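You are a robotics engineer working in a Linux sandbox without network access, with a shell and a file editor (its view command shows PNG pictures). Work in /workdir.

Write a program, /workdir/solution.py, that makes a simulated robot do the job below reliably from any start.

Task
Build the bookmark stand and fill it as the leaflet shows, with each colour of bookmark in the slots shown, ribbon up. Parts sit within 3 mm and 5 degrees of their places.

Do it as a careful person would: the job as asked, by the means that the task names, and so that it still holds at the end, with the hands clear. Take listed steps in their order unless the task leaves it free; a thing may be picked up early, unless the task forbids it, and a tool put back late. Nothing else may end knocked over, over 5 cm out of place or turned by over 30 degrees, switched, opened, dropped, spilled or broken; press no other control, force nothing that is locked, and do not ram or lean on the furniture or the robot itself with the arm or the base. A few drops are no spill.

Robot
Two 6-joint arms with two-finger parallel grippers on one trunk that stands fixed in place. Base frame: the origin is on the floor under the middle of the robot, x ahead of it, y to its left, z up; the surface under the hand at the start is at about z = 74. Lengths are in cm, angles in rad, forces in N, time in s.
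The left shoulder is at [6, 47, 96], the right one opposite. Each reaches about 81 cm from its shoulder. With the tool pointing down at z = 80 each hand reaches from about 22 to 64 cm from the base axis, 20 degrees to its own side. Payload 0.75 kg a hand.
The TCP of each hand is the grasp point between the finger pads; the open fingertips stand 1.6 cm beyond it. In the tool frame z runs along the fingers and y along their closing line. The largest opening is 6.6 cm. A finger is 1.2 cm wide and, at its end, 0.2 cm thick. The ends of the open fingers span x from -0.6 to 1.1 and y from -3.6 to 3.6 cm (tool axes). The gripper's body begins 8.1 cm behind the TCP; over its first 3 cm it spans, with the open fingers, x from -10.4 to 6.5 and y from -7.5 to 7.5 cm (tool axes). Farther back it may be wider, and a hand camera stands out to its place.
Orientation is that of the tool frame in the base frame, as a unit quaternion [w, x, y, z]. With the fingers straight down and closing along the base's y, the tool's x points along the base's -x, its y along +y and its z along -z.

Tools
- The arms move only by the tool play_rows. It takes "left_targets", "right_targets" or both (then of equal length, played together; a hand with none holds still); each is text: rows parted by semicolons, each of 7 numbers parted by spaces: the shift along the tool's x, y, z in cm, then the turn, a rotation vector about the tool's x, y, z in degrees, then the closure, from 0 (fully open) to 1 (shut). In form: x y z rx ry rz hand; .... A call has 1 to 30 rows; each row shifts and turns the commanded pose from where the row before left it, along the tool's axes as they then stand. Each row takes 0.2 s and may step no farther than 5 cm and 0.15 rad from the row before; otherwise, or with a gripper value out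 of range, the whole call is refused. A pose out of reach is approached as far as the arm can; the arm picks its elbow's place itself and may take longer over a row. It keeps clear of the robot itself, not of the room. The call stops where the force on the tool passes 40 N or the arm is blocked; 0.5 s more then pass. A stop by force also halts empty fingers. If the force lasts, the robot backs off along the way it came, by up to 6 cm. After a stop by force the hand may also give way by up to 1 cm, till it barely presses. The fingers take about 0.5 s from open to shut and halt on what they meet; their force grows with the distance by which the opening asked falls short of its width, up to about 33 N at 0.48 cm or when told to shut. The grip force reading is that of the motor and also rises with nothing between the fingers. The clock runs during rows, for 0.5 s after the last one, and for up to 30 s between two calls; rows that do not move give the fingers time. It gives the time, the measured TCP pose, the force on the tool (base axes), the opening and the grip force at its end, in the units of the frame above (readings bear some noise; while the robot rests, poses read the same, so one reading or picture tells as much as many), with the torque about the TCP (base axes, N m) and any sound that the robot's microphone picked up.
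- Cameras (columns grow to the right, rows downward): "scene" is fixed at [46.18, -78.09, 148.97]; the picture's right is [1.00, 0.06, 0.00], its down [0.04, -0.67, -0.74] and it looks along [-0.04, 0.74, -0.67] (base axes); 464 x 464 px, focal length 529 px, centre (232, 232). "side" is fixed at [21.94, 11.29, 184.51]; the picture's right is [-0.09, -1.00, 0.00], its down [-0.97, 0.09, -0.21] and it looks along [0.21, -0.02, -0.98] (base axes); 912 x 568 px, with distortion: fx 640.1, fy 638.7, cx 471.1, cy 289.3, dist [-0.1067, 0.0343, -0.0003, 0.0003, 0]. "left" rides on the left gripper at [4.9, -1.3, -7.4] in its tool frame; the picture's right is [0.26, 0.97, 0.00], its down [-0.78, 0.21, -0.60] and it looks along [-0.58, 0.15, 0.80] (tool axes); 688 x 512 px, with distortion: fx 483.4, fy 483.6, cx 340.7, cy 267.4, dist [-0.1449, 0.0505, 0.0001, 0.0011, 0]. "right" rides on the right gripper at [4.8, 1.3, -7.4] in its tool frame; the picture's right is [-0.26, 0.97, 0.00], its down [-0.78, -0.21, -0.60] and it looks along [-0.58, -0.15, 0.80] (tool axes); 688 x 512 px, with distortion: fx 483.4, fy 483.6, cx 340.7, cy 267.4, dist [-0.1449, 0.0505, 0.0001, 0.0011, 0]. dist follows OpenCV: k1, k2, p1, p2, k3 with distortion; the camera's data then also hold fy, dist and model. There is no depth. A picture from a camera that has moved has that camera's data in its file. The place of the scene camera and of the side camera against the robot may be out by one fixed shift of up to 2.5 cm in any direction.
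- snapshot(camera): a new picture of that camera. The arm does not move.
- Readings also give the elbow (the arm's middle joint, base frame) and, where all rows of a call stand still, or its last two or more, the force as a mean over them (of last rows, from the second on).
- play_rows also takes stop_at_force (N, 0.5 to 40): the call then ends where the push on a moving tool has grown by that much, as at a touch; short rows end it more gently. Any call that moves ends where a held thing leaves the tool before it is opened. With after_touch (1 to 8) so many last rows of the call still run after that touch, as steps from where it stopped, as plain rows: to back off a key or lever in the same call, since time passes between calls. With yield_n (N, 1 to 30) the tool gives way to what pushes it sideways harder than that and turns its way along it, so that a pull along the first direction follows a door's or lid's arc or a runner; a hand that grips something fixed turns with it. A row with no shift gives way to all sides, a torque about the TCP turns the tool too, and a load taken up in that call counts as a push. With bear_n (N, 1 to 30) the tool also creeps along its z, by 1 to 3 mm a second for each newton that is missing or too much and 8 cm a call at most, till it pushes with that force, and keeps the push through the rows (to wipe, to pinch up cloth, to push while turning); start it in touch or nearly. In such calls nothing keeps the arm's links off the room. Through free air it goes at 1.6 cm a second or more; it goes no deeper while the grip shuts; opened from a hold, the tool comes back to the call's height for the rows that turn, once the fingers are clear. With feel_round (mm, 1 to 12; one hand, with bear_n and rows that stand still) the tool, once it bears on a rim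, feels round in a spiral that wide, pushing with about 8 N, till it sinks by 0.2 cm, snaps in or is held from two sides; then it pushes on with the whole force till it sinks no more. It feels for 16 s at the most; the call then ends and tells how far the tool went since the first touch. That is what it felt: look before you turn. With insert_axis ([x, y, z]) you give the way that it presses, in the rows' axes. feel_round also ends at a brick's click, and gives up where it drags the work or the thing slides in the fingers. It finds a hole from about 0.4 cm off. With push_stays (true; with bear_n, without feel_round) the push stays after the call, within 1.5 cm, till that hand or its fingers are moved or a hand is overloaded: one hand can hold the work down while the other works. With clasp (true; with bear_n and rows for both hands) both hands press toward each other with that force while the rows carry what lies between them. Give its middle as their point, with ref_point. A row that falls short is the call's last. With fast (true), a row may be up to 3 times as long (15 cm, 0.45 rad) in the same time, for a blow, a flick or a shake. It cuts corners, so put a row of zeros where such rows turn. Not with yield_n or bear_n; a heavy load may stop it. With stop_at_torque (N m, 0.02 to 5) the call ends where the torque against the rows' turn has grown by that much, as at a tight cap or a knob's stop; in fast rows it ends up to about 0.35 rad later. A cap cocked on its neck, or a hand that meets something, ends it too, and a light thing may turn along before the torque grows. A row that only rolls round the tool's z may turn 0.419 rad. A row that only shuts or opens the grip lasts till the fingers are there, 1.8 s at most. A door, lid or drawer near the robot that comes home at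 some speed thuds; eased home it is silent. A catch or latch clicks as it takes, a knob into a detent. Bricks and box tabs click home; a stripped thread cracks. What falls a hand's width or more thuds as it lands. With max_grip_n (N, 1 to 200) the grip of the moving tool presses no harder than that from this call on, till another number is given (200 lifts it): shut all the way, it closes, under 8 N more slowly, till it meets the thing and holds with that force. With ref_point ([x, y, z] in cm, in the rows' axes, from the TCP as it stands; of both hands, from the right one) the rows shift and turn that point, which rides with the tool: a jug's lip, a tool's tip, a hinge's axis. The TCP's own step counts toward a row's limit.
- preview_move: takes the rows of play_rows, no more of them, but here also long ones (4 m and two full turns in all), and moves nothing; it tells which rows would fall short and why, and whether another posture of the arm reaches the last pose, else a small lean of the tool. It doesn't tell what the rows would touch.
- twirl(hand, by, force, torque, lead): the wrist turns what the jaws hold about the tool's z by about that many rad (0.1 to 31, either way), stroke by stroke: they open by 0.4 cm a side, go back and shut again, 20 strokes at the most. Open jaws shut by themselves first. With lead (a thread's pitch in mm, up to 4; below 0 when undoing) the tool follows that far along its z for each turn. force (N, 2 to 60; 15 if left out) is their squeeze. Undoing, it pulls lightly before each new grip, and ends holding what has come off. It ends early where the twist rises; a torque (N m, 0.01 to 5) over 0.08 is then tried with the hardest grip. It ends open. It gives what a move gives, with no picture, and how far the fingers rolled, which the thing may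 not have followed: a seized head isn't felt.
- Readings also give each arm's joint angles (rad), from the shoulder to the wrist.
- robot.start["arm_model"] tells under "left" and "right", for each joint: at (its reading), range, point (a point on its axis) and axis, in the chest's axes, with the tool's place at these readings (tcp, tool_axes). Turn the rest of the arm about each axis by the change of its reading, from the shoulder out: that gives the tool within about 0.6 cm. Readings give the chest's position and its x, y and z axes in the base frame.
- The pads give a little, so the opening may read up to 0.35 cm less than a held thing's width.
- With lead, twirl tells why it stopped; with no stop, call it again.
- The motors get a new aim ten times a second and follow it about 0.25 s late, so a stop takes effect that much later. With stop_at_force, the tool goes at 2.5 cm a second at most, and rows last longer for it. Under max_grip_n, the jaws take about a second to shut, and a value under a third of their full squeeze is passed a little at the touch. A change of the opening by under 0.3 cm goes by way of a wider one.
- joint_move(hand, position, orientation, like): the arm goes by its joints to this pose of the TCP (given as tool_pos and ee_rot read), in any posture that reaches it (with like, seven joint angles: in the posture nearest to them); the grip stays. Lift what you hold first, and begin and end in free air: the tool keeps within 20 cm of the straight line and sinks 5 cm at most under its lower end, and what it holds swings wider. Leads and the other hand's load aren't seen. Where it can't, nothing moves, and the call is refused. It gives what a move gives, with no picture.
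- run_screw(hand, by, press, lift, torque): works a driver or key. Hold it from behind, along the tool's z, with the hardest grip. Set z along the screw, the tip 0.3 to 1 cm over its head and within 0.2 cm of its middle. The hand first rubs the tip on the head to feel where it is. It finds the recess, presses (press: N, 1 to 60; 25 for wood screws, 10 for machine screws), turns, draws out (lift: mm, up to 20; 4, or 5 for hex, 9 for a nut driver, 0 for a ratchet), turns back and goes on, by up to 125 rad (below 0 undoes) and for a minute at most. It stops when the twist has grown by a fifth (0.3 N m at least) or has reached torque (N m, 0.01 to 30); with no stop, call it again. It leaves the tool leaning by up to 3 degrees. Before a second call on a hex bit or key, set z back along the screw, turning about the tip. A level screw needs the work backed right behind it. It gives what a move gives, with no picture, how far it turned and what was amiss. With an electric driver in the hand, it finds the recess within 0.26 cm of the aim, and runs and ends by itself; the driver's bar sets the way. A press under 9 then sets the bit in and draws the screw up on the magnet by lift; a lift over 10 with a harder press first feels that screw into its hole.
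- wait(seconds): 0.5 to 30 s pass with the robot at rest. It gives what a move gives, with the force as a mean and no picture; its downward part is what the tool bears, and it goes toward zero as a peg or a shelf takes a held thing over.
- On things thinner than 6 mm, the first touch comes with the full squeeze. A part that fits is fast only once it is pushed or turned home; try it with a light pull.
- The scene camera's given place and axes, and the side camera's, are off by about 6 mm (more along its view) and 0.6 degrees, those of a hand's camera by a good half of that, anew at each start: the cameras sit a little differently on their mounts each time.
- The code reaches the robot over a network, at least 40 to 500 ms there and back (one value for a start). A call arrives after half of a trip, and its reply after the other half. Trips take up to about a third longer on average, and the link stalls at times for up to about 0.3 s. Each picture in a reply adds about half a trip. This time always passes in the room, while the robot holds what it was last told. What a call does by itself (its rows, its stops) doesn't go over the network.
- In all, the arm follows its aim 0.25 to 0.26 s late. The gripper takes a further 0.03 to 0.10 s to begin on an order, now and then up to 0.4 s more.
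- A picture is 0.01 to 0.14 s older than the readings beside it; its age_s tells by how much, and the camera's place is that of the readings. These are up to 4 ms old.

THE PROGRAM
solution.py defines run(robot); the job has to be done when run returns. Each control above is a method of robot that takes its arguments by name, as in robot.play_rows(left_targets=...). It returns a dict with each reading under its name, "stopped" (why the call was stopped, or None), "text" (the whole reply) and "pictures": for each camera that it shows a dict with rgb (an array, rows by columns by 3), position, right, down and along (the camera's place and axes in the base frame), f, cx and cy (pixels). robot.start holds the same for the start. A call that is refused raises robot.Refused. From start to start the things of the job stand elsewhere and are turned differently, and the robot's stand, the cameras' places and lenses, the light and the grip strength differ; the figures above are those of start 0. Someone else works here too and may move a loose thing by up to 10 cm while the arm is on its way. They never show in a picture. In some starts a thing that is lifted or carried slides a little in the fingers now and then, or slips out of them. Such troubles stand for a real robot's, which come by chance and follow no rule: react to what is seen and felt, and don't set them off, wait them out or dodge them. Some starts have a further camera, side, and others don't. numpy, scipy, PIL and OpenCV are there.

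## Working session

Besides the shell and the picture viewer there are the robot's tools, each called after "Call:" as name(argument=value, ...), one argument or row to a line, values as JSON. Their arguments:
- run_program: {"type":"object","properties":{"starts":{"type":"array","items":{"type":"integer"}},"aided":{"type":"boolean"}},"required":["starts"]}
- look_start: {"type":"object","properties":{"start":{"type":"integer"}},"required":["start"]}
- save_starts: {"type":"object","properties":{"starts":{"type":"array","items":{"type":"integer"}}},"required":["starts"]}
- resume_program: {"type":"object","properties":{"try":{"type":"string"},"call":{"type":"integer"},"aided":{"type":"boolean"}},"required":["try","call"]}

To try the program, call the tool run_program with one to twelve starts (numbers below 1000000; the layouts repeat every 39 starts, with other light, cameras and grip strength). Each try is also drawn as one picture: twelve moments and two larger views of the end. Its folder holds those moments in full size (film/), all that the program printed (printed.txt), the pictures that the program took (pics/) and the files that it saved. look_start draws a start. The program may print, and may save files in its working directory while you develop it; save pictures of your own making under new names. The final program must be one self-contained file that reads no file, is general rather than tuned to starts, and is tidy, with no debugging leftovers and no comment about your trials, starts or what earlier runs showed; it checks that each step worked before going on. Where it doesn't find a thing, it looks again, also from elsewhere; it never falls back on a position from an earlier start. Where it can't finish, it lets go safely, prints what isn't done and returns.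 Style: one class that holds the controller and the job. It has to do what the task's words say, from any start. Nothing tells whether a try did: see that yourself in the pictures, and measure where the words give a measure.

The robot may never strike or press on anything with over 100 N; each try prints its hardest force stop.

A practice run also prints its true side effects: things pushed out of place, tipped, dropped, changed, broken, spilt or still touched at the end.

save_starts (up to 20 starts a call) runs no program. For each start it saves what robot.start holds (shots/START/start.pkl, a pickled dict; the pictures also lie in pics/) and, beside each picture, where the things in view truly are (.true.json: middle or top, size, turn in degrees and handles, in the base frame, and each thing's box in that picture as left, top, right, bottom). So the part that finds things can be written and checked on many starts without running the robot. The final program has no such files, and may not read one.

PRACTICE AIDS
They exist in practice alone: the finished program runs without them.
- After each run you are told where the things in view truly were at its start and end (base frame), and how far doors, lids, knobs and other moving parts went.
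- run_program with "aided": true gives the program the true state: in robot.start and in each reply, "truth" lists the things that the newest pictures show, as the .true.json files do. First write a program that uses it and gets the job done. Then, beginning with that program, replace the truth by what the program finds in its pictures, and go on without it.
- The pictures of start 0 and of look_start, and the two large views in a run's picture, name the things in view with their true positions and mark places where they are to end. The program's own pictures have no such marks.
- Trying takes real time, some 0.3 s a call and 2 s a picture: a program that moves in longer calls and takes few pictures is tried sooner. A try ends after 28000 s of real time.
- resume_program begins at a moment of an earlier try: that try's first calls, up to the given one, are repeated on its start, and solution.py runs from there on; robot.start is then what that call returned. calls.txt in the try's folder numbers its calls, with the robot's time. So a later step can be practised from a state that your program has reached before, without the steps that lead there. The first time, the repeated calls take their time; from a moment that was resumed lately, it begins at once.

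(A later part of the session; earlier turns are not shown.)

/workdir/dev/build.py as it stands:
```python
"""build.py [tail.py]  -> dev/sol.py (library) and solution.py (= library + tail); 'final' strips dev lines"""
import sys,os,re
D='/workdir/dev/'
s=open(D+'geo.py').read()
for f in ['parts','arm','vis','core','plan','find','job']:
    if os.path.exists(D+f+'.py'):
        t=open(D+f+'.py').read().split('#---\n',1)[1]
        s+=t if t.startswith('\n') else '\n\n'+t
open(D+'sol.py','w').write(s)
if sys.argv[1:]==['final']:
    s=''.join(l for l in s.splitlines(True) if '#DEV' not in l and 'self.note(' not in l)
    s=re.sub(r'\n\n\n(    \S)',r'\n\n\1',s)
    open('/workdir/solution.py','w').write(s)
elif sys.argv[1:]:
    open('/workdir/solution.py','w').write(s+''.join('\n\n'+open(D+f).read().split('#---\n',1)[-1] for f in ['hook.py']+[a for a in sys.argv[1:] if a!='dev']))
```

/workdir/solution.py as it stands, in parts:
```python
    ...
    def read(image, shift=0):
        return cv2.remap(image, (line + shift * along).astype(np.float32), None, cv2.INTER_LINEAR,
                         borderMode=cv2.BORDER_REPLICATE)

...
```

```bash
cd /workdir/dev; cat job.py
```

```text
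#---

    def survey(self):
        """Looks the table over from one place after another until all that is needed is found; tells whether it is."""
        def needed():
            return [name for name in self.missing() if name == "base" or not any(map(self.held, HANDS))]

        spots = [("left", 48, 34, 0), ("right", 50, -26, 0), ("left", 42, 4, -30), ("left", 32, 34, -20),
                 ("right", 42, -4, 40), ("right", 50, -40, 20), ("left", 30, 12, -60), ("left", 42, 50, 10),
                 ("right", 32, -20, 50), ("left", 54, 16, -20), ("right", 56, -14, 30), ("left", 26, 48, 30)]
        last_seen = [self.where(name)[:3, 3] for name in needed()]
        nearby = [(HANDS[int(y < 0)], x, y, heading) for heading in (None, 30, -30) for x, y, z in last_seen if z > 0]
        for hand, x, y, heading in 2 * (nearby + spots):
            if needed() and not self.held(hand):
                self.look_at(hand, (x, y, TABLE + 2), 42, heading, 62)
        if needed():
            print(f"Cannot find: {', '.join(needed())}.")
        return not needed()

    # ------------------------------------------------------------ handling parts

    def strain_of(self, hand, poses, opening, *ignore):
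        """A cost for gripping a part at these tool poses; infinite where the arm cannot or may not go."""
        margin = self.reach(hand, poses).min()
        if margin < 0:
            return np.inf
        balls = hand_balls(hand, opening)
        fingers = self.clearance(hand, poses, balls[:8], ignore, other=False).min()
        body = self.clearance(hand, poses, balls[8:], ignore, other=False).min()
        if fingers < -0.6 or body < 0.2:
            return np.inf
        return 150 * max(0.2 - margin, 0) ** 2 + 3 * max(0.2 - fingers, 0) + max(1.5 - body, 0)

    def upright(self, name):
        """The pose in which to take a thing. A bookmark that is drawn out leaning wedges in its slot."""
        pose = self.where(name)
        return flat(*pose[:3, 3], yaw_of(pose)) if name in BOOKMARKS else pose

    def choose_lean(self, hand, grasp):
        """Lets the hand lean a little sideways as it takes hold, where that helps its reach; gives the cost."""
        least = np.inf
        for lean in sorted(range(-grasp.lean, grasp.lean + 1, 4), key=abs):
            levering = abs(lean) * grasp.width / 5
            if levering < least:
                tool = frame(grasp.point, turn("x", lean)) @ frame(-grasp.point) @ grasp.tool
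                start = self.upright(grasp.name) @ tool
                poses = np.array([start, raised(start, 4)])
                cost = levering + self.strain_of(hand, poses, grasp.opening, grasp.name)
                if cost < least:
                    least, grasp.taking = cost, tool
        return least

    def choose_grasp(self, hand, grasps, places, lift):
        """The easiest of some ways to take a part and set it down at one of some places."""
        best = Record(cost=np.inf)
        depths = {grasp.name: self.where(grasp.name)[0, 3] * (grasp.name in BOOKMARKS) for grasp in grasps}
        for grasp in sorted(grasps, key=lambda grasp: grasp.cost):
            body, balls = self.nodes[grasp.name].shape, hand_balls(hand, grasp.opening)[8:]
            if grasp.cost > best.cost:
                break
            if (box_distance(apply(grasp.tool, balls[:, :3]), body.low, body.high) < balls[:, 3] + 0.3).any():
                continue
            cost = grasp.cost + self.choose_lean(hand, grasp) + 0.5 * (depths[grasp.name] - min(depths.values()))
            if cost > best.cost:
                continue
            for index, place in enumerate(places):
                end = np.array([place @ grasp.tool, raised(place @ grasp.tool, lift)])
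                whole = cost + self.strain_of(hand, end, grasp.release, grasp.name, "back board")
                if whole < best.cost:
                    best = Record(**{**vars(grasp), "cost": whole, "place": index})
        if best.cost == np.inf:
            raise Trouble(f"the {hand} arm has no way to take {' or '.join(depths)} to its place")
        self.note("grasp", best.name, best.cost, best.point, int(np.degrees(np.arcsin(-best.tool[2, 0])).round()), yaw_of(places[best.place] @ best.tool @ frame(rotation=DOWN)), 57.3 * norm(untwist(inv(best.tool) @ best.taking)[3:]))
        return best

    def height_over(self, grasp):
        """How far a thing stands out above the point where it is pinched."""
        rotation = self.where(grasp.name)[:3, :3]
        return ((self.nodes[grasp.name].shape.points - grasp.point) @ rotation[2]).max()

    def reach_for(self, hand, grasp):
        """Closes the fingers on a thing, guided by the hand's camera."""
        name, tips, top = grasp.name, FINGERTIP[None], self.height_over(grasp)

        def goal(height, aim=1.0):
            return raised(self.upright(name) @ frame(aim * grasp.offset) @ grasp.taking, height)

        def look_again():
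            self.look(hand, name)
            if not self.known(name) or separation(expected, goal(0)) > 3:
                raise Trouble(f"the {name} has moved")

        expected = goal(0)
        self.travel(hand, goal(max(top + 1.5, TABLE + 11 - apply(expected, FINGERTIP)[2])))
        look_again()
        if self.clearance(hand, goal(top + 1.5)[None], ignore=[name])[0] < 1:
            self.grip(hand, grasp.opening)
        for _ in range(3):
            if self.miss(hand, goal(top + 1.5), tips) > 0.6:
                self.move(hand, goal(top + 1.5), speed=2.0)
                look_again()
        self.grip(hand, grasp.opening)
        for aim in (1.15, 1.55, 0.75):
            if grasp.offset.any():
                self.move(hand, goal(top + 0.4, aim))
                self.settle(hand, goal(top + 0.4, aim), tips)
            self.move(hand, goal(0, aim), speed=1.2, learn=not grasp.offset.any())
            self.note("at grasp", inv(goal(0)) @ self.where(hand))
            if not grasp.offset.any() or (self.where(hand) - goal(0))[2, 3] < top - 0.3:
                break
            self.move(hand, raised(self.where(hand), 1.5), learn=False)
            self.loosen(name, NUDGE)
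            look_again()
        self.settle(hand, goal(0, aim), tips, 0.2 if top > 1 else 0.1)
        width = self.grip(hand, 0, max_grip_n=FULL_GRIP)
        self.note("width", width, inv(goal(0)) @ self.where(hand))
        if not max(0.12, grasp.width - 0.35) < width < grasp.width + 0.25:
            self.grip(hand, grasp.opening)
            self.move(hand, goal(top + 2))
            self.loosen(name, SETTLING)
            raise Trouble(f"the fingers missed the {name}")
        grasp.places = [(self.nodes[name].parent, self.nodes[name].pose)]
        turned = inv(grasp.tool)[:3, :3]
        point = apply(self.relative(name, hand), grasp.point) * (1, 0, 1)
        self.add(name, hand, frame(point - turned @ grasp.point, turned), self.play_in_grip(grasp))
        self.arms[hand].grasp = grasp

    def play_in_grip(self, grasp):
        about_tips = adjoint(frame(grasp.point))
        return about_tips @ spread(0.15, 0.03, 0.15, 0.3 if grasp.name in BOOKMARKS else 1.5, 1.2, 0.6) @ about_tips.T

    def pick_up(self, hand, grasp):
        """Lifts a thing off what it stands in. A bookmark is held lightly till it is out, so that it cannot wedge."""
        support = self.nodes[grasp.name].parent
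        self.reach_for(hand, grasp)
        start = self.where(hand)
        self.move(hand, raised(start, 3.5), speed=1.0, max_grip_n=LIGHT_GRIP if grasp.name in BOOKMARKS else FULL_GRIP)
        self.grip(hand, 0, max_grip_n=FULL_GRIP)
        if support:
            self.loosen(support, NUDGE)
            if support == "holder" and self.came_along(hand, support, start):
                self.move(hand, start, speed=0.5, learn=False)
                self.let_go(hand, support)
                self.loosen(support, 16 * NUDGE)
                self.add(grasp.name, *grasp.places[0], SETTLING)
                raise Trouble(f"the {support} came up with the {grasp.name}")

    def came_along(self, hand, support, start):
        """Whether the hand's camera sees a support better where it would hang than where it stood."""
        view, slack = self.snap(hand), spread(0.15, 0.15, 0.3, 2, 2, 0.5)
        hanging = self.relative(hand, view.camera) @ inv(start) @ self.where(support)
        fits = [self.try_fit(view, support, slack, together=True, start=pose) for pose in (None, hanging)]
        stayed, lifted = (fit.edges * fit.colour if fit else 0 for fit in fits)
        self.note("support", support, stayed, lifted)
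        return lifted > max(1.2 * stayed, 0.25)

    def let_go(self, hand, parent, way=(0, 0, 1)):
        """Opens just enough, backs off and opens fully."""
        grasp = self.arms[hand].grasp
        self.attach(grasp.name, parent, SETTLING)
        self.nodes[grasp.name].tumbled = False
        self.grip(hand, grasp.release)
        self.move(hand, frame(np.multiply(way, max(self.height_over(grasp) + 1.2, 4))) @ self.where(hand), speed=1.5)
        self.grip(hand, WIDEST)

    def views_of(self, eye, step, stay=True, avoid=()):
        """Yields pictures of a step's place: from where the eye is, if it is to stay, then from elsewhere."""
        marks = [*(leading_points(step.part) + (0, 0, step.gates[0] + 0.5)),
                 (0, 0, 12 if step.part in BOOKMARKS else 2)]
        for aside in [None] * stay + list(step.asides):
            if aside is None:
                view = self.look(eye)
            else:
                stand = self.where("base")
                heading = yaw_of(stand) + 90 + (aside if eye == "right" else -aside)
                view = self.look_at(eye, apply(stand @ step.pose, marks), 28, heading, 34 + aside / 10, avoid)
            if view and self.known("base"):
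                yield view

    def watch(self, hand, step, stay=True):
        """Measures the held part against the stand with the other hand's camera."""
        grasp = self.arms[hand].grasp
        end = self.where("base") @ step.slant @ step.pose @ self.relative(hand, grasp.name)
        views = self.views_of(OTHER[hand], step, stay, [end])
        if not any(self.sees(view, grasp.name, 4 * self.play_in_grip(grasp)) for view in views):
            raise Trouble(f"the {grasp.name} and its place cannot be seen")

    def after_contact(self, hand, step):
        """Measures anew, since the stand may have slid and the part may have shifted in the fingers."""
        self.loosen("base", NUDGE)
        self.loosen(step.part, self.play_in_grip(self.arms[hand].grasp))
        self.watch(hand, step)

    def staging(self, hand, pose):
        """A tool pose near another, with room all round and a straight way on."""
        shifts = np.array(list(product((0, -1.5, 1.5), (0, -1.5, 1.5), (1.6, 2.6, 3.8))))
        poses = frames(shifts @ self.where("base")[:3, :3].T, np.eye(3)) @ pose
        free = np.minimum(self.clearance(hand, poses, other=False), 1.4) - 0.1 * norm(shifts, axis=1)
        free += [min(self.clearance(hand, between(first, pose, (0.3, 0.6)), other=False).min(), 0.5) for first in poses]
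        return poses[np.argmax(free - 9 * (self.reach(hand, poses) < 0))]

    def insert(self, hand, step):
        """Lines the held part up over its place, watched by the other hand, and lowers it in."""
        name, arm, depth = step.part, self.arms[hand], step.gates[0]
        slack = 4 * self.play_in_grip(arm.grasp)

        def goal(height, lead=(0, 0, 0)):
            return frame(lead) @ self.where("base") @ raised(step.slant @ step.pose, height) @ self.relative(hand, name)

        def tips():
            return apply(self.relative(name, hand), leading_points(name))

        def height():
            return self.misfit(step)[:, 2].max()

        def passes(gate):
            """The arm drifts about as much as the fit allows, so it may take several light tries, each aimed off."""
            lead = np.zeros(3)
            for attempt in range(4):
                if attempt or height() > gate + 0.7:
                    self.move(hand, goal(gate + 0.4, lead), speed=0.4, learn=False)
                if attempt and (name in BOOKMARKS or attempt % 2 == 0):
                    self.after_contact(hand, step)
                    self.sees(self.look(hand), name, slack)
                self.settle(hand, goal(gate + 0.35, lead), tips(), 0.17)
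                self.note("settled", self.misfit(step).ravel(), lead)
                self.move(hand, goal(gate - 0.45, lead), speed=0.3, learn=False)
                self.note("entry", gate, self.misfit(step).ravel(), self.reading[hand + "_contact_force"])
                if height() > gate - 0.3 and np.abs(self.misfit(step)[:, :2]).max() < 0.2:
                    self.play(hand, [raised(arm.command, -0.3)] * 2)
                self.after_contact(hand, step)
                self.note("seen", self.misfit(step).ravel())
                if height() < gate - 0.2:
                    return True
                if norm(self.misfit(step) - (0, 0, gate), axis=1).max() > 1.2:
                    break
                if height() > gate + 0.25:  # it was stopped, so it is lower than it seems
                    self.nodes[name].pose = self.nodes[name].pose @ frame((0, 0, gate - height()))
                lead -= (apply(self.where(hand), tips()) - apply(goal(0), tips())).mean(0) * (0.5, 0.5, 0)
            return False

        def seats():
            self.move(hand, goal(-0.15), speed=0.4, learn=False)
            self.note("down", self.misfit(step).ravel(), self.reading[hand + "_contact_force"])
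            self.after_contact(hand, step)
            self.note("seen", self.misfit(step).ravel())
            return np.abs(self.misfit(step)).max() < min(step.gates[-1] - 0.4, 0.6)

        self.travel(hand, self.staging(hand, goal(depth + 0.6)))
        for _ in range(4):
            self.loosen(name, slack)
            self.watch(hand, step, stay=False)
            self.sees(self.look(hand), name, slack)
            self.note("in hand", arm.grasp.tool @ self.relative(name, hand))
            self.move(hand, goal(depth + 0.6), speed=1.0)
            self.watch(hand, step)
            self.sees(self.look(hand), name, slack)
            self.note("hover", self.misfit(step).ravel(), np.sqrt(np.diag(self.doubt_of(name, "base"))) * (1, 1, 1, 57, 57, 57))
            if all(passes(gate) for gate in step.gates) and seats():
                return
            way_out = depth + 0.8 - self.misfit(step)[:, 2].min()
            self.move(hand, raised(self.where(hand), way_out), speed=0.6, learn=False)
            self.loosen("base", NUDGE)
            for side in HANDS:
                self.loosen(side + " joints", JOINT_DOUBT / 16)
            step.asides = np.roll(step.asides, -1)
        raise Trouble(f"the {name} does not go in")

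    def confirm(self, eye, step):
        """Checks that a part sits in its place, from more sides if in doubt."""
        seen = False
        for view in self.views_of(eye, step):
< truncated lines 273-275 >
...ep.pose) @ self.relative(step.part, "base"))
                if self.sits(step):
                    lean = untwist(inv(step.pose) @ self.relative(step.part, "base")) * (0, 0, 0, 1, 0, 0)
                    self.add(step.part, "base", step.pose @ twist(lean * (step.part in BOOKMARKS)), SEATED)
                    step.done = True
                    return
            self.loosen(step.part, SETTLING)
        if not seen:
            self.lose(step.part)
        raise Trouble(f"the {step.label} does not sit in its place")

    def misfit(self, step):
        """How far the leading points of a step's part are from their places."""
        points = leading_points(step.part)
        place = step.slant @ step.pose if self.nodes[step.part].parent in HANDS else step.pose
        return apply(inv(place) @ self.relative(step.part, "base"), points) - points

    def sits(self, step):
        """Whether a part is in its place. A bookmark's foot cannot be seen there, but its slot leaves it no play."""
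        misfit = norm(self.misfit(step) * ((0.6, 0.6, 1) if step.part in BOOKMARKS else 1), axis=1).max()
        return misfit < 0.3 and abs(self.lean_of(step)) < 8

    def take_part(self, hand, step):
        """Picks up the part for a step, unless it has fallen into its place."""
        places = [step.pose] if step.kind in ("side", "sign") else [step.pose, step.pose @ HALF_TURN]
        if step.part:
            step.pose = min(places, key=lambda place: separation(place, self.relative(step.part, "base")))
            if self.sits(step):
                return
        used, cramped = [other.part for other in self.steps], step.label == "back rail"
        names = [step.part] if step.part else [name for name in self.things() if name not in used and (
            name.startswith(step.kind) or self.nodes[name].shape.colour == step.kind)]
        grasps = [grasp for name in names for grasp in grasps_of(name) if grasp.point[2] >= 1 or not cramped]
        grasp = self.choose_grasp(hand, grasps, self.where("base") @ step.slant @ places, step.gates[0] + 2.2)
        if cramped:
            grasp.release = grasp.width + 0.35
        self.pick_up(hand, grasp)
        step.part, step.pose = grasp.name, places[grasp.place]
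        grasp.places.append(("base", step.pose))

    def fit_part(self, step):
        """One step of the leaflet: takes a part unless it is in hand, puts it in and checks it."""
        hand = "right" if step.kind in PALETTE else "left"
        if not self.held(hand):
            self.right_rails()
            self.take_part(hand, step)
        if self.held(hand):
            self.insert(hand, step)
            self.let_go(hand, "base")
            node, drop = self.nodes[step.part], untwist(inv(step.slant @ step.pose) @ step.pose)
            node.pose = node.pose @ twist(drop)
            self.loosen(step.part, np.outer(drop, drop) / 3)
        self.confirm(OTHER[hand], step)

    def lean_of(self, step):
        """By how many degrees a step's part leans toward the back of the stand."""
        return np.degrees(np.arcsin(self.relative(step.part, "base")[1, 2]))

    def straighten(self, step):
        """Sets a leaning bookmark upright.

        At full lean its foot is against the far wall of the slot. Nudged just past upright, it rests on that wall.
        """
        name, way = step.part, np.sign(self.lean_of(step))
        hand, yaw = ("left", 180) if step.pose[0, 3] < 0 else ("right", 0)
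        rail = min(RAILS, key=lambda rail: abs(self.relative(rail, "base")[1, 3] - step.pose[1, 3]))

        def over_slot():
            line = self.relative(rail, "base")
            x, _, z = step.pose[:3, 3]
            return self.where("base") @ frame((x, line[1, 3] + (x - line[0, 3]) * line[1, 0] / line[0, 0], z + 13.3))

        def goal(aside, height=0.0):
            return over_slot() @ frame((0, way * aside, height), facing(yaw, -15)) @ frame(-FINGERTIP)

        top, tips = abs(np.radians(self.lean_of(step))) * 13.5, FINGERTIP[None]
        self.grip(hand, 1.5)
        self.travel(hand, goal(top, 6))
        self.move(hand, goal(top, 2.5))
        self.settle(hand, goal(top, 2.5), tips, 0.2)
        self.move(hand, goal(top), *([goal(1.6)] if top < 0.85 else []), goal(0.2), speed=0.7)
        self.look(hand)
        if not self.known("base"):
            raise Trouble("the stand has moved")
        self.move(hand, goal(-0.3), speed=0.2, learn=False)
        self.settle(hand, goal(-0.3), tips, 0.12)
        self.grip(hand, 0.45, max_grip_n=LIGHT_GRIP)
        self.note("nudge", name, self.lean_of(step), way * apply(inv(over_slot()) @ self.where(hand), FINGERTIP)[1], self.reading[hand + "_opening"], apply(inv(over_slot()) @ self.where(hand), FINGERTIP)[2], self.steps.index(step) - 6)
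        self.grip(hand, 2.2, max_grip_n=FULL_GRIP)
        self.move(hand, goal(0, 6), speed=2.0)

    def inspect(self):
        """Looks at the stand from both ends and checks that every part is still in its place."""
        points = apply(self.where("base"), [(0, -2.2, 19), (0, 3.4, 22), (0, -6, 6)])
        heading, verdicts = yaw_of(self.where("base")) + 90, {step.part: [] for step in self.steps}
        for hand, aside in (("left", -55), ("right", 55)):
            self.grip(hand, WIDEST)
            view = self.look_at(hand, points, 34, heading + aside, 40)
            for name in verdicts.keys() & (view.fits if view else ()):
                if view.fits[name].amount > 30:
                    verdicts[name].append(self.sees(view, name, SETTLING))
        if not self.known("base"):
            raise Trouble("the stand has moved")
        for step in self.steps:
            step.done = any(verdicts[step.part] or [True]) and self.sits(step)

    def tidy_bookmarks(self):
        """Straightens the bookmarks that have tipped in their slots, the back row first."""
        self.inspect()
        for limit in (1.9, 1.9, 2.1, 2.1, 2.2, 2.3):
            self.note("leans", np.array([self.lean_of(step) for step in self.steps[6:]]))
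            leaning = [step for step in self.steps[::-1]
                       if step.done and step.part in BOOKMARKS and abs(self.lean_of(step)) > limit]
            if not leaning:
                break
            for step in leaning:
                self.straighten(step)
            self.inspect()

    # ------------------------------------------------------------ bringing the base within reach

    def slide_path(self, start, goal, ignore):
        """Poses along which the base can slide to a goal, and how clear of other things it stays."""
        outline = self.nodes["base"].shape.probes * (1, 1, 0) + (0, 0, 0.4)
        first = np.array([*start[:2, 3], yaw_of(start)])
        last = np.array([*goal[:2, 3], first[2] + wrap(yaw_of(goal) - first[2])])
        parts = np.linspace(0, 1, 21)[:, None]
        best = (-np.inf, None)
        for attempt in range(80):
            bow = (first + last) / 2 + self.rng.normal(size=3) * (10, 10, 40) * min(attempt / 20, 1)
            spots = (1 - parts) ** 2 * first + 2 * parts * (1 - parts) * bow + parts ** 2 * last
            poses = frames(spots * (1, 1, 0) + (0, 0, TABLE), turn("z", spots[:, 2:]))
            points = outline @ poses[:, :3, :3].transpose(0, 2, 1) + poses[:, None, :3, 3]
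            free = self.distances(points, [*self.family("base"), *ignore], table=False).clip(max=points[..., 0] - 19)
            spare = (free.min(1) - np.minimum(1.5, free[0].min() - 0.3 + 2 * parts[:, 0])).min()
            best = max(best, (spare, poses), key=lambda item: item[0])
            if spare >= 0:
                break
        return best

    def park(self, name, zone, roll=0):
        """Lays a rail aside, out of a zone given by points. Rolled far enough, it tips onto its next face."""
        body = self.nodes[name].shape
        probes = body.probes * (1, 1, 0) + (0, 0, 0.4)
        spots = [flat(x, y, TABLE, yaw) for x, y, yaw in product(range(22, 42, 2), range(24, 58, 4), range(0, 180, 30))]
        spots += [self.where("rack") @ frame((0, y, 0.8)) for y in (-4, -6.5, -9)]
        scores = []
        for spot in spots:
            points, ignore = apply(spot, probes), [name] if spot[2, 3] < TABLE + 0.4 else [name, "rack"]
            free = min(self.distances(points, ignore, table=False).min(), cdist(points, zone).min() - 2)
            scores.append(min(free, 2.4 + free / 8) - 0.1 * max(norm(spot[:2, 3] - (42, 34)), 9))
        places = [spots[index] @ half @ tipped(body, roll)
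                  for index in np.argsort(scores)[::-1][:20 if roll else 3] for half in (np.eye(4), HALF_TURN)]
        grasps = [grasp for grasp in grasps_of(name) if not (roll and grasp.offset.any())]
        grasp = self.choose_grasp("left", grasps, places, 4)
        self.pick_up("left", grasp)
        end = places[grasp.place] @ self.relative("left", name)
        self.travel("left", raised(end, 4))
        self.move("left", end, speed=0.8, learn=False)
        self.let_go("left", None, places[grasp.place][:3, 2])

    def right_rails(self):
        """Rolls a rail that has fallen over until its slots are on top."""
        for name in 4 * RAILS:
            roll = self.nodes[name].shape.roll
            if roll:
                self.note("roll", name, roll, self.where(name))
                self.park(name, apply(self.where("base"), self.nodes["base"].shape.probes), -52 * np.sign(roll))
                self.lose(name)
                if not self.survey():
                    raise Trouble(f"the {name} has rolled away")
        if any(self.nodes[name].shape.roll for name in RAILS):
            raise Trouble("a rail does not come upright")

    def bring_base(self):
        """Slides the base, pinched by the wall outside a slot, to where both arms can work on it."""
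        self.right_rails()
        start, best = self.where("base"), Record(cost=np.inf)
        for goal in (WORKPLACE, WORKPLACE @ HALF_TURN):
            spare, path = self.slide_path(start, goal, RAILS)
            for hand, grasp in product(HANDS, grasps_of("base")):
                cost = grasp.cost - 4 * min(spare, 0) + abs(wrap(yaw_of(goal) - yaw_of(start))) / 60
                if cost < best.cost:
                    poses = np.array([raised(start, 3), *path[::4], raised(goal, 4)]) @ grasp.tool
                    cost += self.strain_of(hand, poses, grasp.opening, "base", *RAILS)
                if cost < best.cost:
                    best = Record(**{**vars(grasp), "cost": cost, "hand": hand, "path": path, "spare": spare})
        if best.cost == np.inf:
            raise Trouble("the base is out of reach")
        self.note("slide", best.hand, best.cost, best.spare)
        zone = np.vstack([apply(pose, self.nodes["base"].shape.probes) for pose in best.path])
        for name in RAILS:
            if cdist(apply(self.where(name), self.nodes[name].shape.probes), zone).min() < 2.5:
                self.park(name, zone)
                self.look("left")
        hand = best.hand
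        self.reach_for(hand, best)
        path = best.path @ self.relative(hand, "base")
        path[:, 2, 3] = self.where(hand)[2, 3]
        try:
            self.make_way(OTHER[hand], path[::4])
            self.glide(hand, np.array([self.where(hand), *path[2:]]), 1.3)
            self.move(hand, self.where(hand), learn=False)
        finally:
            self.let_go(hand, None)
            pose = self.where("base")
            self.add("base", None, flat(*pose[:2, 3], TABLE, wrap(yaw_of(pose) + 90, 180) - 90), 16 * NUDGE + FLATNESS)
        self.look_at(hand, pose[:3, 3], 32)
        if not self.base_in_place():
            raise Trouble("the base has not arrived")

    def base_in_place(self):
        offset = inv(WORKPLACE) @ self.where("base")
        return self.known("base") and norm(offset[:2, 3]) < 3 and abs(yaw_of(offset)) < 7

    def make_way(self, hand, poses):
        """Sends a hand home if it stands near any of these poses of the other."""
        other = OTHER[hand]
        if self.arm_gap(hand, *arm_balls(self.links[other], poses, self.load_balls(other))).min() < 4:
            self.travel(hand, HOME[hand])

    # ------------------------------------------------------------ the job

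    def put_down(self, hand):
        """Sets what a hand holds on a free spot of the table."""
        points = apply(self.where(self.held(hand)), self.nodes[self.held(hand)].shape.points[::5])
        shifts = self.rng.uniform((-20, -30, 0), (20, 30, 0), (300, 3)) + (0, 0, TABLE + 0.1 - points[:, 2].min())
        poses, points = frames(shifts, np.eye(3)) @ self.where(hand), points + shifts[:, None]
        free = self.distances(points, table=False).min(1)
        barred = (self.reach(hand, poses) < 0.05) | (self.clearance(hand, raised(poses, 4), other=False) < 2)
        goal = poses[np.argmax(free - 99 * barred)]
        self.travel(hand, raised(goal, 4))
        self.move(hand, goal, speed=0.8, learn=False)
        self.let_go(hand, None)

    def back_off(self, keep):
        """Lifts both hands clear and empties them, except of the parts to keep."""
        for hand in HANDS:
            if self.clearance(hand, self.where(hand)[None], other=False)[0] < 1:
                self.move(hand, raised(self.where(hand), 4), speed=1.0, learn=False)
            if not self.held(hand):
                self.grip(hand, WIDEST)
            elif self.held(hand) not in keep:
                self.put_down(hand)

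    def retire(self):
        self.back_off(keep=())
        for hand in HANDS:
            self.travel(hand, HOME[hand])

    def persist(self, action, *arguments):
        """Tries a piece of the job up to six times, first looking for what is missing; tells whether it worked."""
        self.note("STEP", arguments[0].label if arguments else action.__name__)
        for attempt in range(6):
            try:
                if attempt:
                    self.back_off(keep=[step.part for step in self.steps])
                if action != self.retire and not self.survey():
                    return False
                action(*arguments)
                return True
            except (Trouble, self.robot.Refused, np.linalg.LinAlgError) as trouble:
                print(f"Trouble: {trouble}.")
                self.note("TROUBLE", str(trouble))
        return False

    def work(self):
        for hand in HANDS:
            self.calibrate_camera(hand, self.snap(hand))
        if self.persist(self.sort_bookmarks) and self.persist(self.bring_base):
            self.build()
        self.persist(self.retire)
        undone = [step.label for step in self.steps if not step.done]
        print(f"Not in place: {', '.join(undone)}." if undone else "The stand is built and filled.")
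        self.note("DONE", undone)

    def build(self):
        if all(step.done or self.persist(self.fit_part, step) for step in self.steps):
            self.persist(self.tidy_bookmarks)


def run(robot):
    BookmarkStand(robot).work()
```

```bash
cd /workdir/dev; python3 build.py final; wc -l ../solution.py; awk 'length>120 {print FILENAME": "FNR": "length}' ../solution.py; python3 -c "import ast;ast.parse(open('/workdir/solution.py').read())"; grep -n "note\|truth\|open(" ../solution.py | head; python3 -m pyflakes ../solution.py 2>&1 | head
```

```text
1859 ../solution.py
python3.13: No module named pyflakes
```

```bash
cd /workdir/dev; cat find.py; grep -n "def grasps_of" -A60 arm.py
```

```text
#---

    # ------------------------------------------------------------ finding things

    def lay_out_kit(self):
        """Enters the things of the kit; the rack, the holder and the loose parts are yet to be found."""
        self.add("rack", None, np.eye(4), ROUGH, rack_shape())
        for name, x in (("side 1", -7.2), ("side 2", 7.2)):
            self.add(name, "rack", flat(x, 9.4, 3.8), spread(0.1, 0.06, 0.06, 1, 0.5, 0.4), side_shape())
        for name, y, height, colour in (("sign", 0.8, 4.0, "rose"), ("back board", 5.0, 5.6, "sky")):
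            self.add(name, "rack", flat(0, y, 0.8), spread(0.2, 0.06, 0.03, 1.5, 0.1, 0.3),
                     shape(*notched(0.2, height, 1.0), colour))
        self.add("holder", None, np.eye(4), ROUGH, holder_shape())
        for index, name in enumerate(BOOKMARKS):
            self.add(name, "holder", flat((index % 4 - 1.5) * 5.8, 9 * (index // 4) - 4.5, 1.0),
                     spread(0.08, 0.06, 0.03, 1.5, 0.4, 0.8), bookmark_shape(" ".join(PALETTE)))
        self.add("base", None, np.eye(4), ROUGH, base_shape())
        for name in RAILS:
            self.add(name, None, np.eye(4), ROUGH, rail_shape())
        for name in ("rack", "holder", "base", *RAILS):
            self.nodes[name].lost = True

    def missing(self):
        return [name for name, node in self.nodes.items() if node.lost]

    def guesses(self, view, name):
        """Poses and shapes that a search by colour suggests for a thing. A fallen rail may lie anyhow, on anything."""
        node, last_place = self.nodes[name], self.where(name)
        bodies, heights, tilts, count = [node.shape], [0.4 * (name in RAILS)], [np.eye(4)], 3
        if node.tumbled:
            bodies = [rolled(rail_shape(), roll) for roll in (0, 90, 180, -90)]
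            heights, tilts, count = [0.4, 2, 3.8, 5.6], [tipped(node.shape, roll) for roll in (0, -30, 30)], 1
        taken = np.zeros_like(view.covered)
        for other in self.things():
            body = self.nodes[other].shape
            if other in RAILS or body.colour != "white" and not node.tumbled:
                paint(taken, view, apply(self.relative(other, view.camera), body.points))
        members = [(self.nodes[member].shape, self.relative(member, name)) for member in self.family(name)]
        poses = [last_place] if last_place[2, 3] > 0 else []
        for height in heights:
            rest = flat(0, 0, TABLE + height)
            spots = search_colours(view, self.where(view.camera), taken, members, rest, self.rng, count)
            poses += [spot @ tilt for spot, tilt in product(spots, tilts)]
        return product(poses, bodies)

    def suppose(self, name, pose, body, view):
        """Puts a thing where a search by colour saw it, which tells nothing along the line of sight."""
        lying = (1.2, 9, 7) if self.nodes[name].tumbled else (0.4, 3, 1.5) if name in RAILS else (0.02, 0.05, 0.05)
        self.add(name, None, pose, spread(30, 30, *lying, 90), body)
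        eye = self.relative(view.camera, name)[:3, 3]
        toward_eye = adjoint(twist((0, 0, 0, np.arctan2(eye[1], eye[2]) * self.nodes[name].tumbled, 0, 0)))
        self.absorb(toward_eye @ self.sensitivity(name, view.camera), inv(spread(1, 0.8, 1e4, 1e4, 1e4, 3)), JITTER)

    def discover(self, view, name):
        """Searches a picture for a thing and what rides on it."""
        node, last_place, doubt, found = self.nodes[name], self.where(name), self.doubt.copy(), []
        twins = [self.relative(rail, view.camera) for rail in RAILS if name in RAILS and self.known(rail)]
        match = 0.28 if self.family(name)[1:] else 0.55
        for pose, body in self.guesses(view, name):
            self.suppose(name, pose, body, view)
            fit = None
            for _ in range(2):
                fit = self.try_fit(view, name, ROUGH, together=True, start=fit and fit.pose)
                self.note("cand", name + "/%d" % body.roll, pose[2, 3], pose, fit)
                if not fit or any(norm((inv(twin) @ fit.pose)[:3, 3] * (0.1, 1, 1)) < 1.5 for twin in twins):
                    break
                whole = fit.share > 0.7 and fit.amount > 70 and fit.weakest > 0.55 if node.tumbled else fit.share > 0.45
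                if fit.good and whole and fit.edges * fit.colour > match:
                    found.append((fit.edges * fit.colour * fit.share, pose, body, fit))
                if fit.edges > 0.8 or fit.colour < 0.35:
                    break
        node.pose, node.lost, self.doubt = last_place, True, doubt
        if found:
            _, pose, body, fit = max(found, key=lambda item: item[0])
            self.suppose(name, pose, body, view)
            self.correct(name, view.camera, fit.pose, fit.information, ROUGH)
            self.update(view, self.family(name))
            if name == "rack" and "room" not in self.nodes:
                self.add("room", None, flat(*self.where("rack")[:3, 3], -90), JITTER)

    def refit(self, view, name, slack):
        """Looks for a thing farther round its place; tells whether it is there."""
        for scale in (1, 9):
            fit = self.try_fit(view, name, scale * slack + ROUGH, together=True)
            if fit and fit.good and (fit.weakest > 0.3 or self.nodes[name].shape.colour == "blue"):
                self.note("refit", name, inv(self.relative(name, view.camera)) @ fit.pose, fit.edges, fit.weakest)
                self.loosen(name, scale * slack)
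                self.correct(name, view.camera, fit.pose, fit.information, ROUGH)
                self.update(view, self.family(name))
                return True
        return False

    def sees(self, view, name, slack):
        """Whether a picture shows a thing at its place or near it."""
        fit = view.fits.get(name)
        return bool(fit) and (fit.good or fit.amount > 30 and self.refit(view, name, slack))

    def count_colours(self, view):
        """Adds up, for each bookmark in the holder, how much of it shows each colour."""
        if not any(fit.good for name, fit in view.fits.items() if name in self.family("holder")):
            return
        for name in self.family("holder")[1:]:
            body, pose = self.nodes[name].shape, self.relative(name, view.camera)
            inside = np.zeros_like(view.covered)
            paint(inside, view, apply(pose, box_corners(body.low[0], body.high[0])))
            inside = cv2.erode(inside, np.ones((7, 7))) > view.covered
            points = apply(pose, surface_points(body, 400, self.rng))
            pixels = project(view, points[~hidden(points, self.scene(view))])
            chroma = pick(view.chroma, pixels[in_picture(view, pixels) & pick(inside, pixels)])
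            self.votes[BOOKMARKS.index(name)] += [likeness(chroma * (1, 1, 0), colour) @ (1 - chroma[:, 2])
                                                  for colour in PALETTE]

    def sort_bookmarks(self):
        """Names the bookmarks' colours, two of each, looking from more sides while two could be mistaken."""
        for heading, pitch in ((0, 45), (50, 35), (-50, 35), (100, 50), (-100, 50), (140, 60), (-140, 60)):
            self.look_at("right", apply(self.where("holder"), (0, 0, 8)), 36 - abs(heading) / 10, heading, pitch)
            shares = self.votes / (self.votes.sum(1, keepdims=True) + 20)
            colours = linear_sum_assignment(np.tile(shares, 2), maximize=True)[1] % len(PALETTE)
            leads = shares[range(len(colours)), colours][:, None] - shares[:, colours]
            for name, colour in zip(BOOKMARKS, colours):
                self.nodes[name].shape.colour = PALETTE[colour]
            self.note("colours", heading, colours, shares[range(8), colours])
            if (leads + leads.T)[colours[:, None] != colours].min() > 0.5:
                return

    def look(self, hand, sought=None):
        """Takes a picture, corrects the estimate with it and searches it for what has moved or is missing.

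        A thing counts as moved if much of its outline is amiss; the one sought, unless most of it is in place.
        """
        for name in BOOKMARKS:
            if self.nodes[name].parent == "base":
                self.loosen(name, SWAY)
        view = self.update(self.snap(hand))
        for name in self.things():
            fits = [view.fits[member] for member in self.family(name) if member in view.fits]
            found = sum(fit.amount for fit in fits if fit.good)
            amiss = sum(fit.amount for fit in fits if not fit.good and not fit.faint)
            if self.nodes[name].parent is None and amiss >= (found if sought in self.family(name) else 70 + 3 * found):
                self.nodes[name].lost = not self.refit(view, name, spread(0.5, 0.5, 0.01, 0.02, 0.02, 2))
        for name in self.missing():
            self.discover(view, name)
        self.count_colours(view)
        return view

    def look_at(self, hand, points, distance, heading=None, pitch=55, avoid=()):
        pose = self.viewpoint(hand, np.array(points, float, ndmin=2), distance, heading, pitch, avoid)
        if pose is None:
            return None
        self.travel(hand, pose)
        return self.look(hand)
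78:def grasps_of(name):
79-    """The ways to pinch a thing. With an offset, one fingertip goes into a slot and the other outside its wall."""
80-    def holds(point, width, opening, steepest, lean=0, cost=0.0, offset=(0, 0, 0), yaws=(0, 180), best=0):
81-        for yaw, tilt in product(yaws, range(-steepest, steepest + 1, 5)):
82-            tool = frame(point, facing(yaw, tilt)) @ frame(-FINGERTIP)
83-            yield Record(name=name, point=np.array(point, float), tool=tool, taking=tool, width=width,
84-                         opening=opening, release=width + 0.4 if any(offset) else min(opening, 3.5), lean=lean,
85-                         offset=np.array(offset, float), cost=cost + ((tilt - best) / 30) ** 2)
86-
87-    ways = {"base": [holds((12.17 * end, 0, 0.65), 1.26, 2.1, 35, offset=(0.16 * end, 0, 0), yaws=(-90, 90))
88-                     for end in (-1, 1)],
89-            "side": [holds((0.5, 0, 1.2), 0.6, 2.4, 45, lean=12), holds((2, 0, 3.2), 0.6, 2.4, 45, lean=12, cost=0.3)],
90-            "back": [holds((x, 0, 3.7), 0.4, 2.2, 35, lean=8, cost=abs(x) / 3) for x in (-3, 0, 3)],
91-            "sign": [holds((x, 0, 2.3), 0.4, 1.8, 35, lean=8, cost=abs(x) / 3) for x in (-3, 0, 3)],
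92-            "rail": [*(holds((x, 0, z), 2.4, 4.0, 35, lean=12, cost=abs(x) + 3 * z)
93-                       for x, z in product((-4, 0, 4), (0.55, 1.0))),
94-                     *(holds((x, y, 1.53), 1.0, 1.7, 5, cost=11, offset=(0, y / 3, 0))
95-                       for x, y in product((-1.2, 1.2), (-0.7, 0.7)))],
96-            "bookmark": [holds((0, 0, 12.2), 0.3, 3.0, 45, best=-10)]}
97-    return [grasp for way in ways[name.split()[0]] for grasp in way]
98-
99-
100-def between(first, last, parts):
101-    """Poses on the straight way between two."""
102-    step = untwist(inv(first) @ last)
103-    return np.array([first @ twist(step * part) for part in parts])
104-
105-
106-def eased(length, speed):
107-    """Parts of a way, one for each row, that start and end gently."""
108-    count = int(1.3 * length / speed + 0.7 * np.sqrt(length)) + 1
109-    return np.sin(np.pi / 2 * np.arange(1, count + 1) / count) ** 2
110-
111-
112-def separation(first, last):
113-    """A length for the way between two poses, a turn counted at the length of the hand."""
114-    step = untwist(inv(first) @ last)
115-    return np.hypot(norm(step[:3]), 20 * norm(step[3:]))
116-
117-
118-def hand_balls(hand, opening):
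119-    """Balls (x, y, z, radius) that cover a gripper, in its tool frame; the first eight are the fingers."""
120-    finger = [(0.3, 0.25, 1.05, 0.55), (0.2, 0.55, -0.4, 0.95), (0.2, 1.0, -2.5, 1.6), (0.6, 1.3, -5.5, 2.6)]
121-    side = 1 if hand == "right" else -1
122-    return np.array([(x, sign * (opening / 2 + y), z, radius) for x, y, z, radius in finger for sign in (-1, 1)]
123-                    + [(0, y, -9.3, 2.3) for y in (-6.3, -3, 0, 3, 6.3)]
124-                    + [(5.5, 1.4 * side, -8.2, 1.5), (3.5, side, -10, 1.5), (0, 0, -13, 3.5), (0, 0, -17, 3.5),
125-                       (-8.8, 0, -12.2, 3.6), (-4.5, 0, -14, 2.2)])
126-
127-
128-def arm_balls(links, poses, carried):
129-    """Centres (pose, ball, xyz) and radii of balls that cover an arm and what its tool carries."""
130-    angles = inverse(links, poses)
131-    heading, lean = angles[:, 0], angles[:, 1] + links.crook
132-    elbow = links.shoulder + links.upper * np.stack(
133-        [np.cos(heading) * np.sin(lean), np.sin(heading) * np.sin(lean), np.cos(lean)], 1)
134-    wrist = poses[:, :3, 3] - links.hand * poses[:, :3, 2]
135-    forearm = wrist[:, None] + np.linspace(0, 1, 6)[:, None] * (elbow - wrist)[:, None]
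136-    tool = carried[:, :3] @ poses[:, :3, :3].transpose(0, 2, 1) + poses[:, None, :3, 3]
137-    return np.concatenate([tool, forearm], 1), np.append(carried[:, 3], [5.0] * 6)
```

```bash
cd /workdir/dev; cp ../solution.py keep_final_036.py
```

```text
(no output)
```

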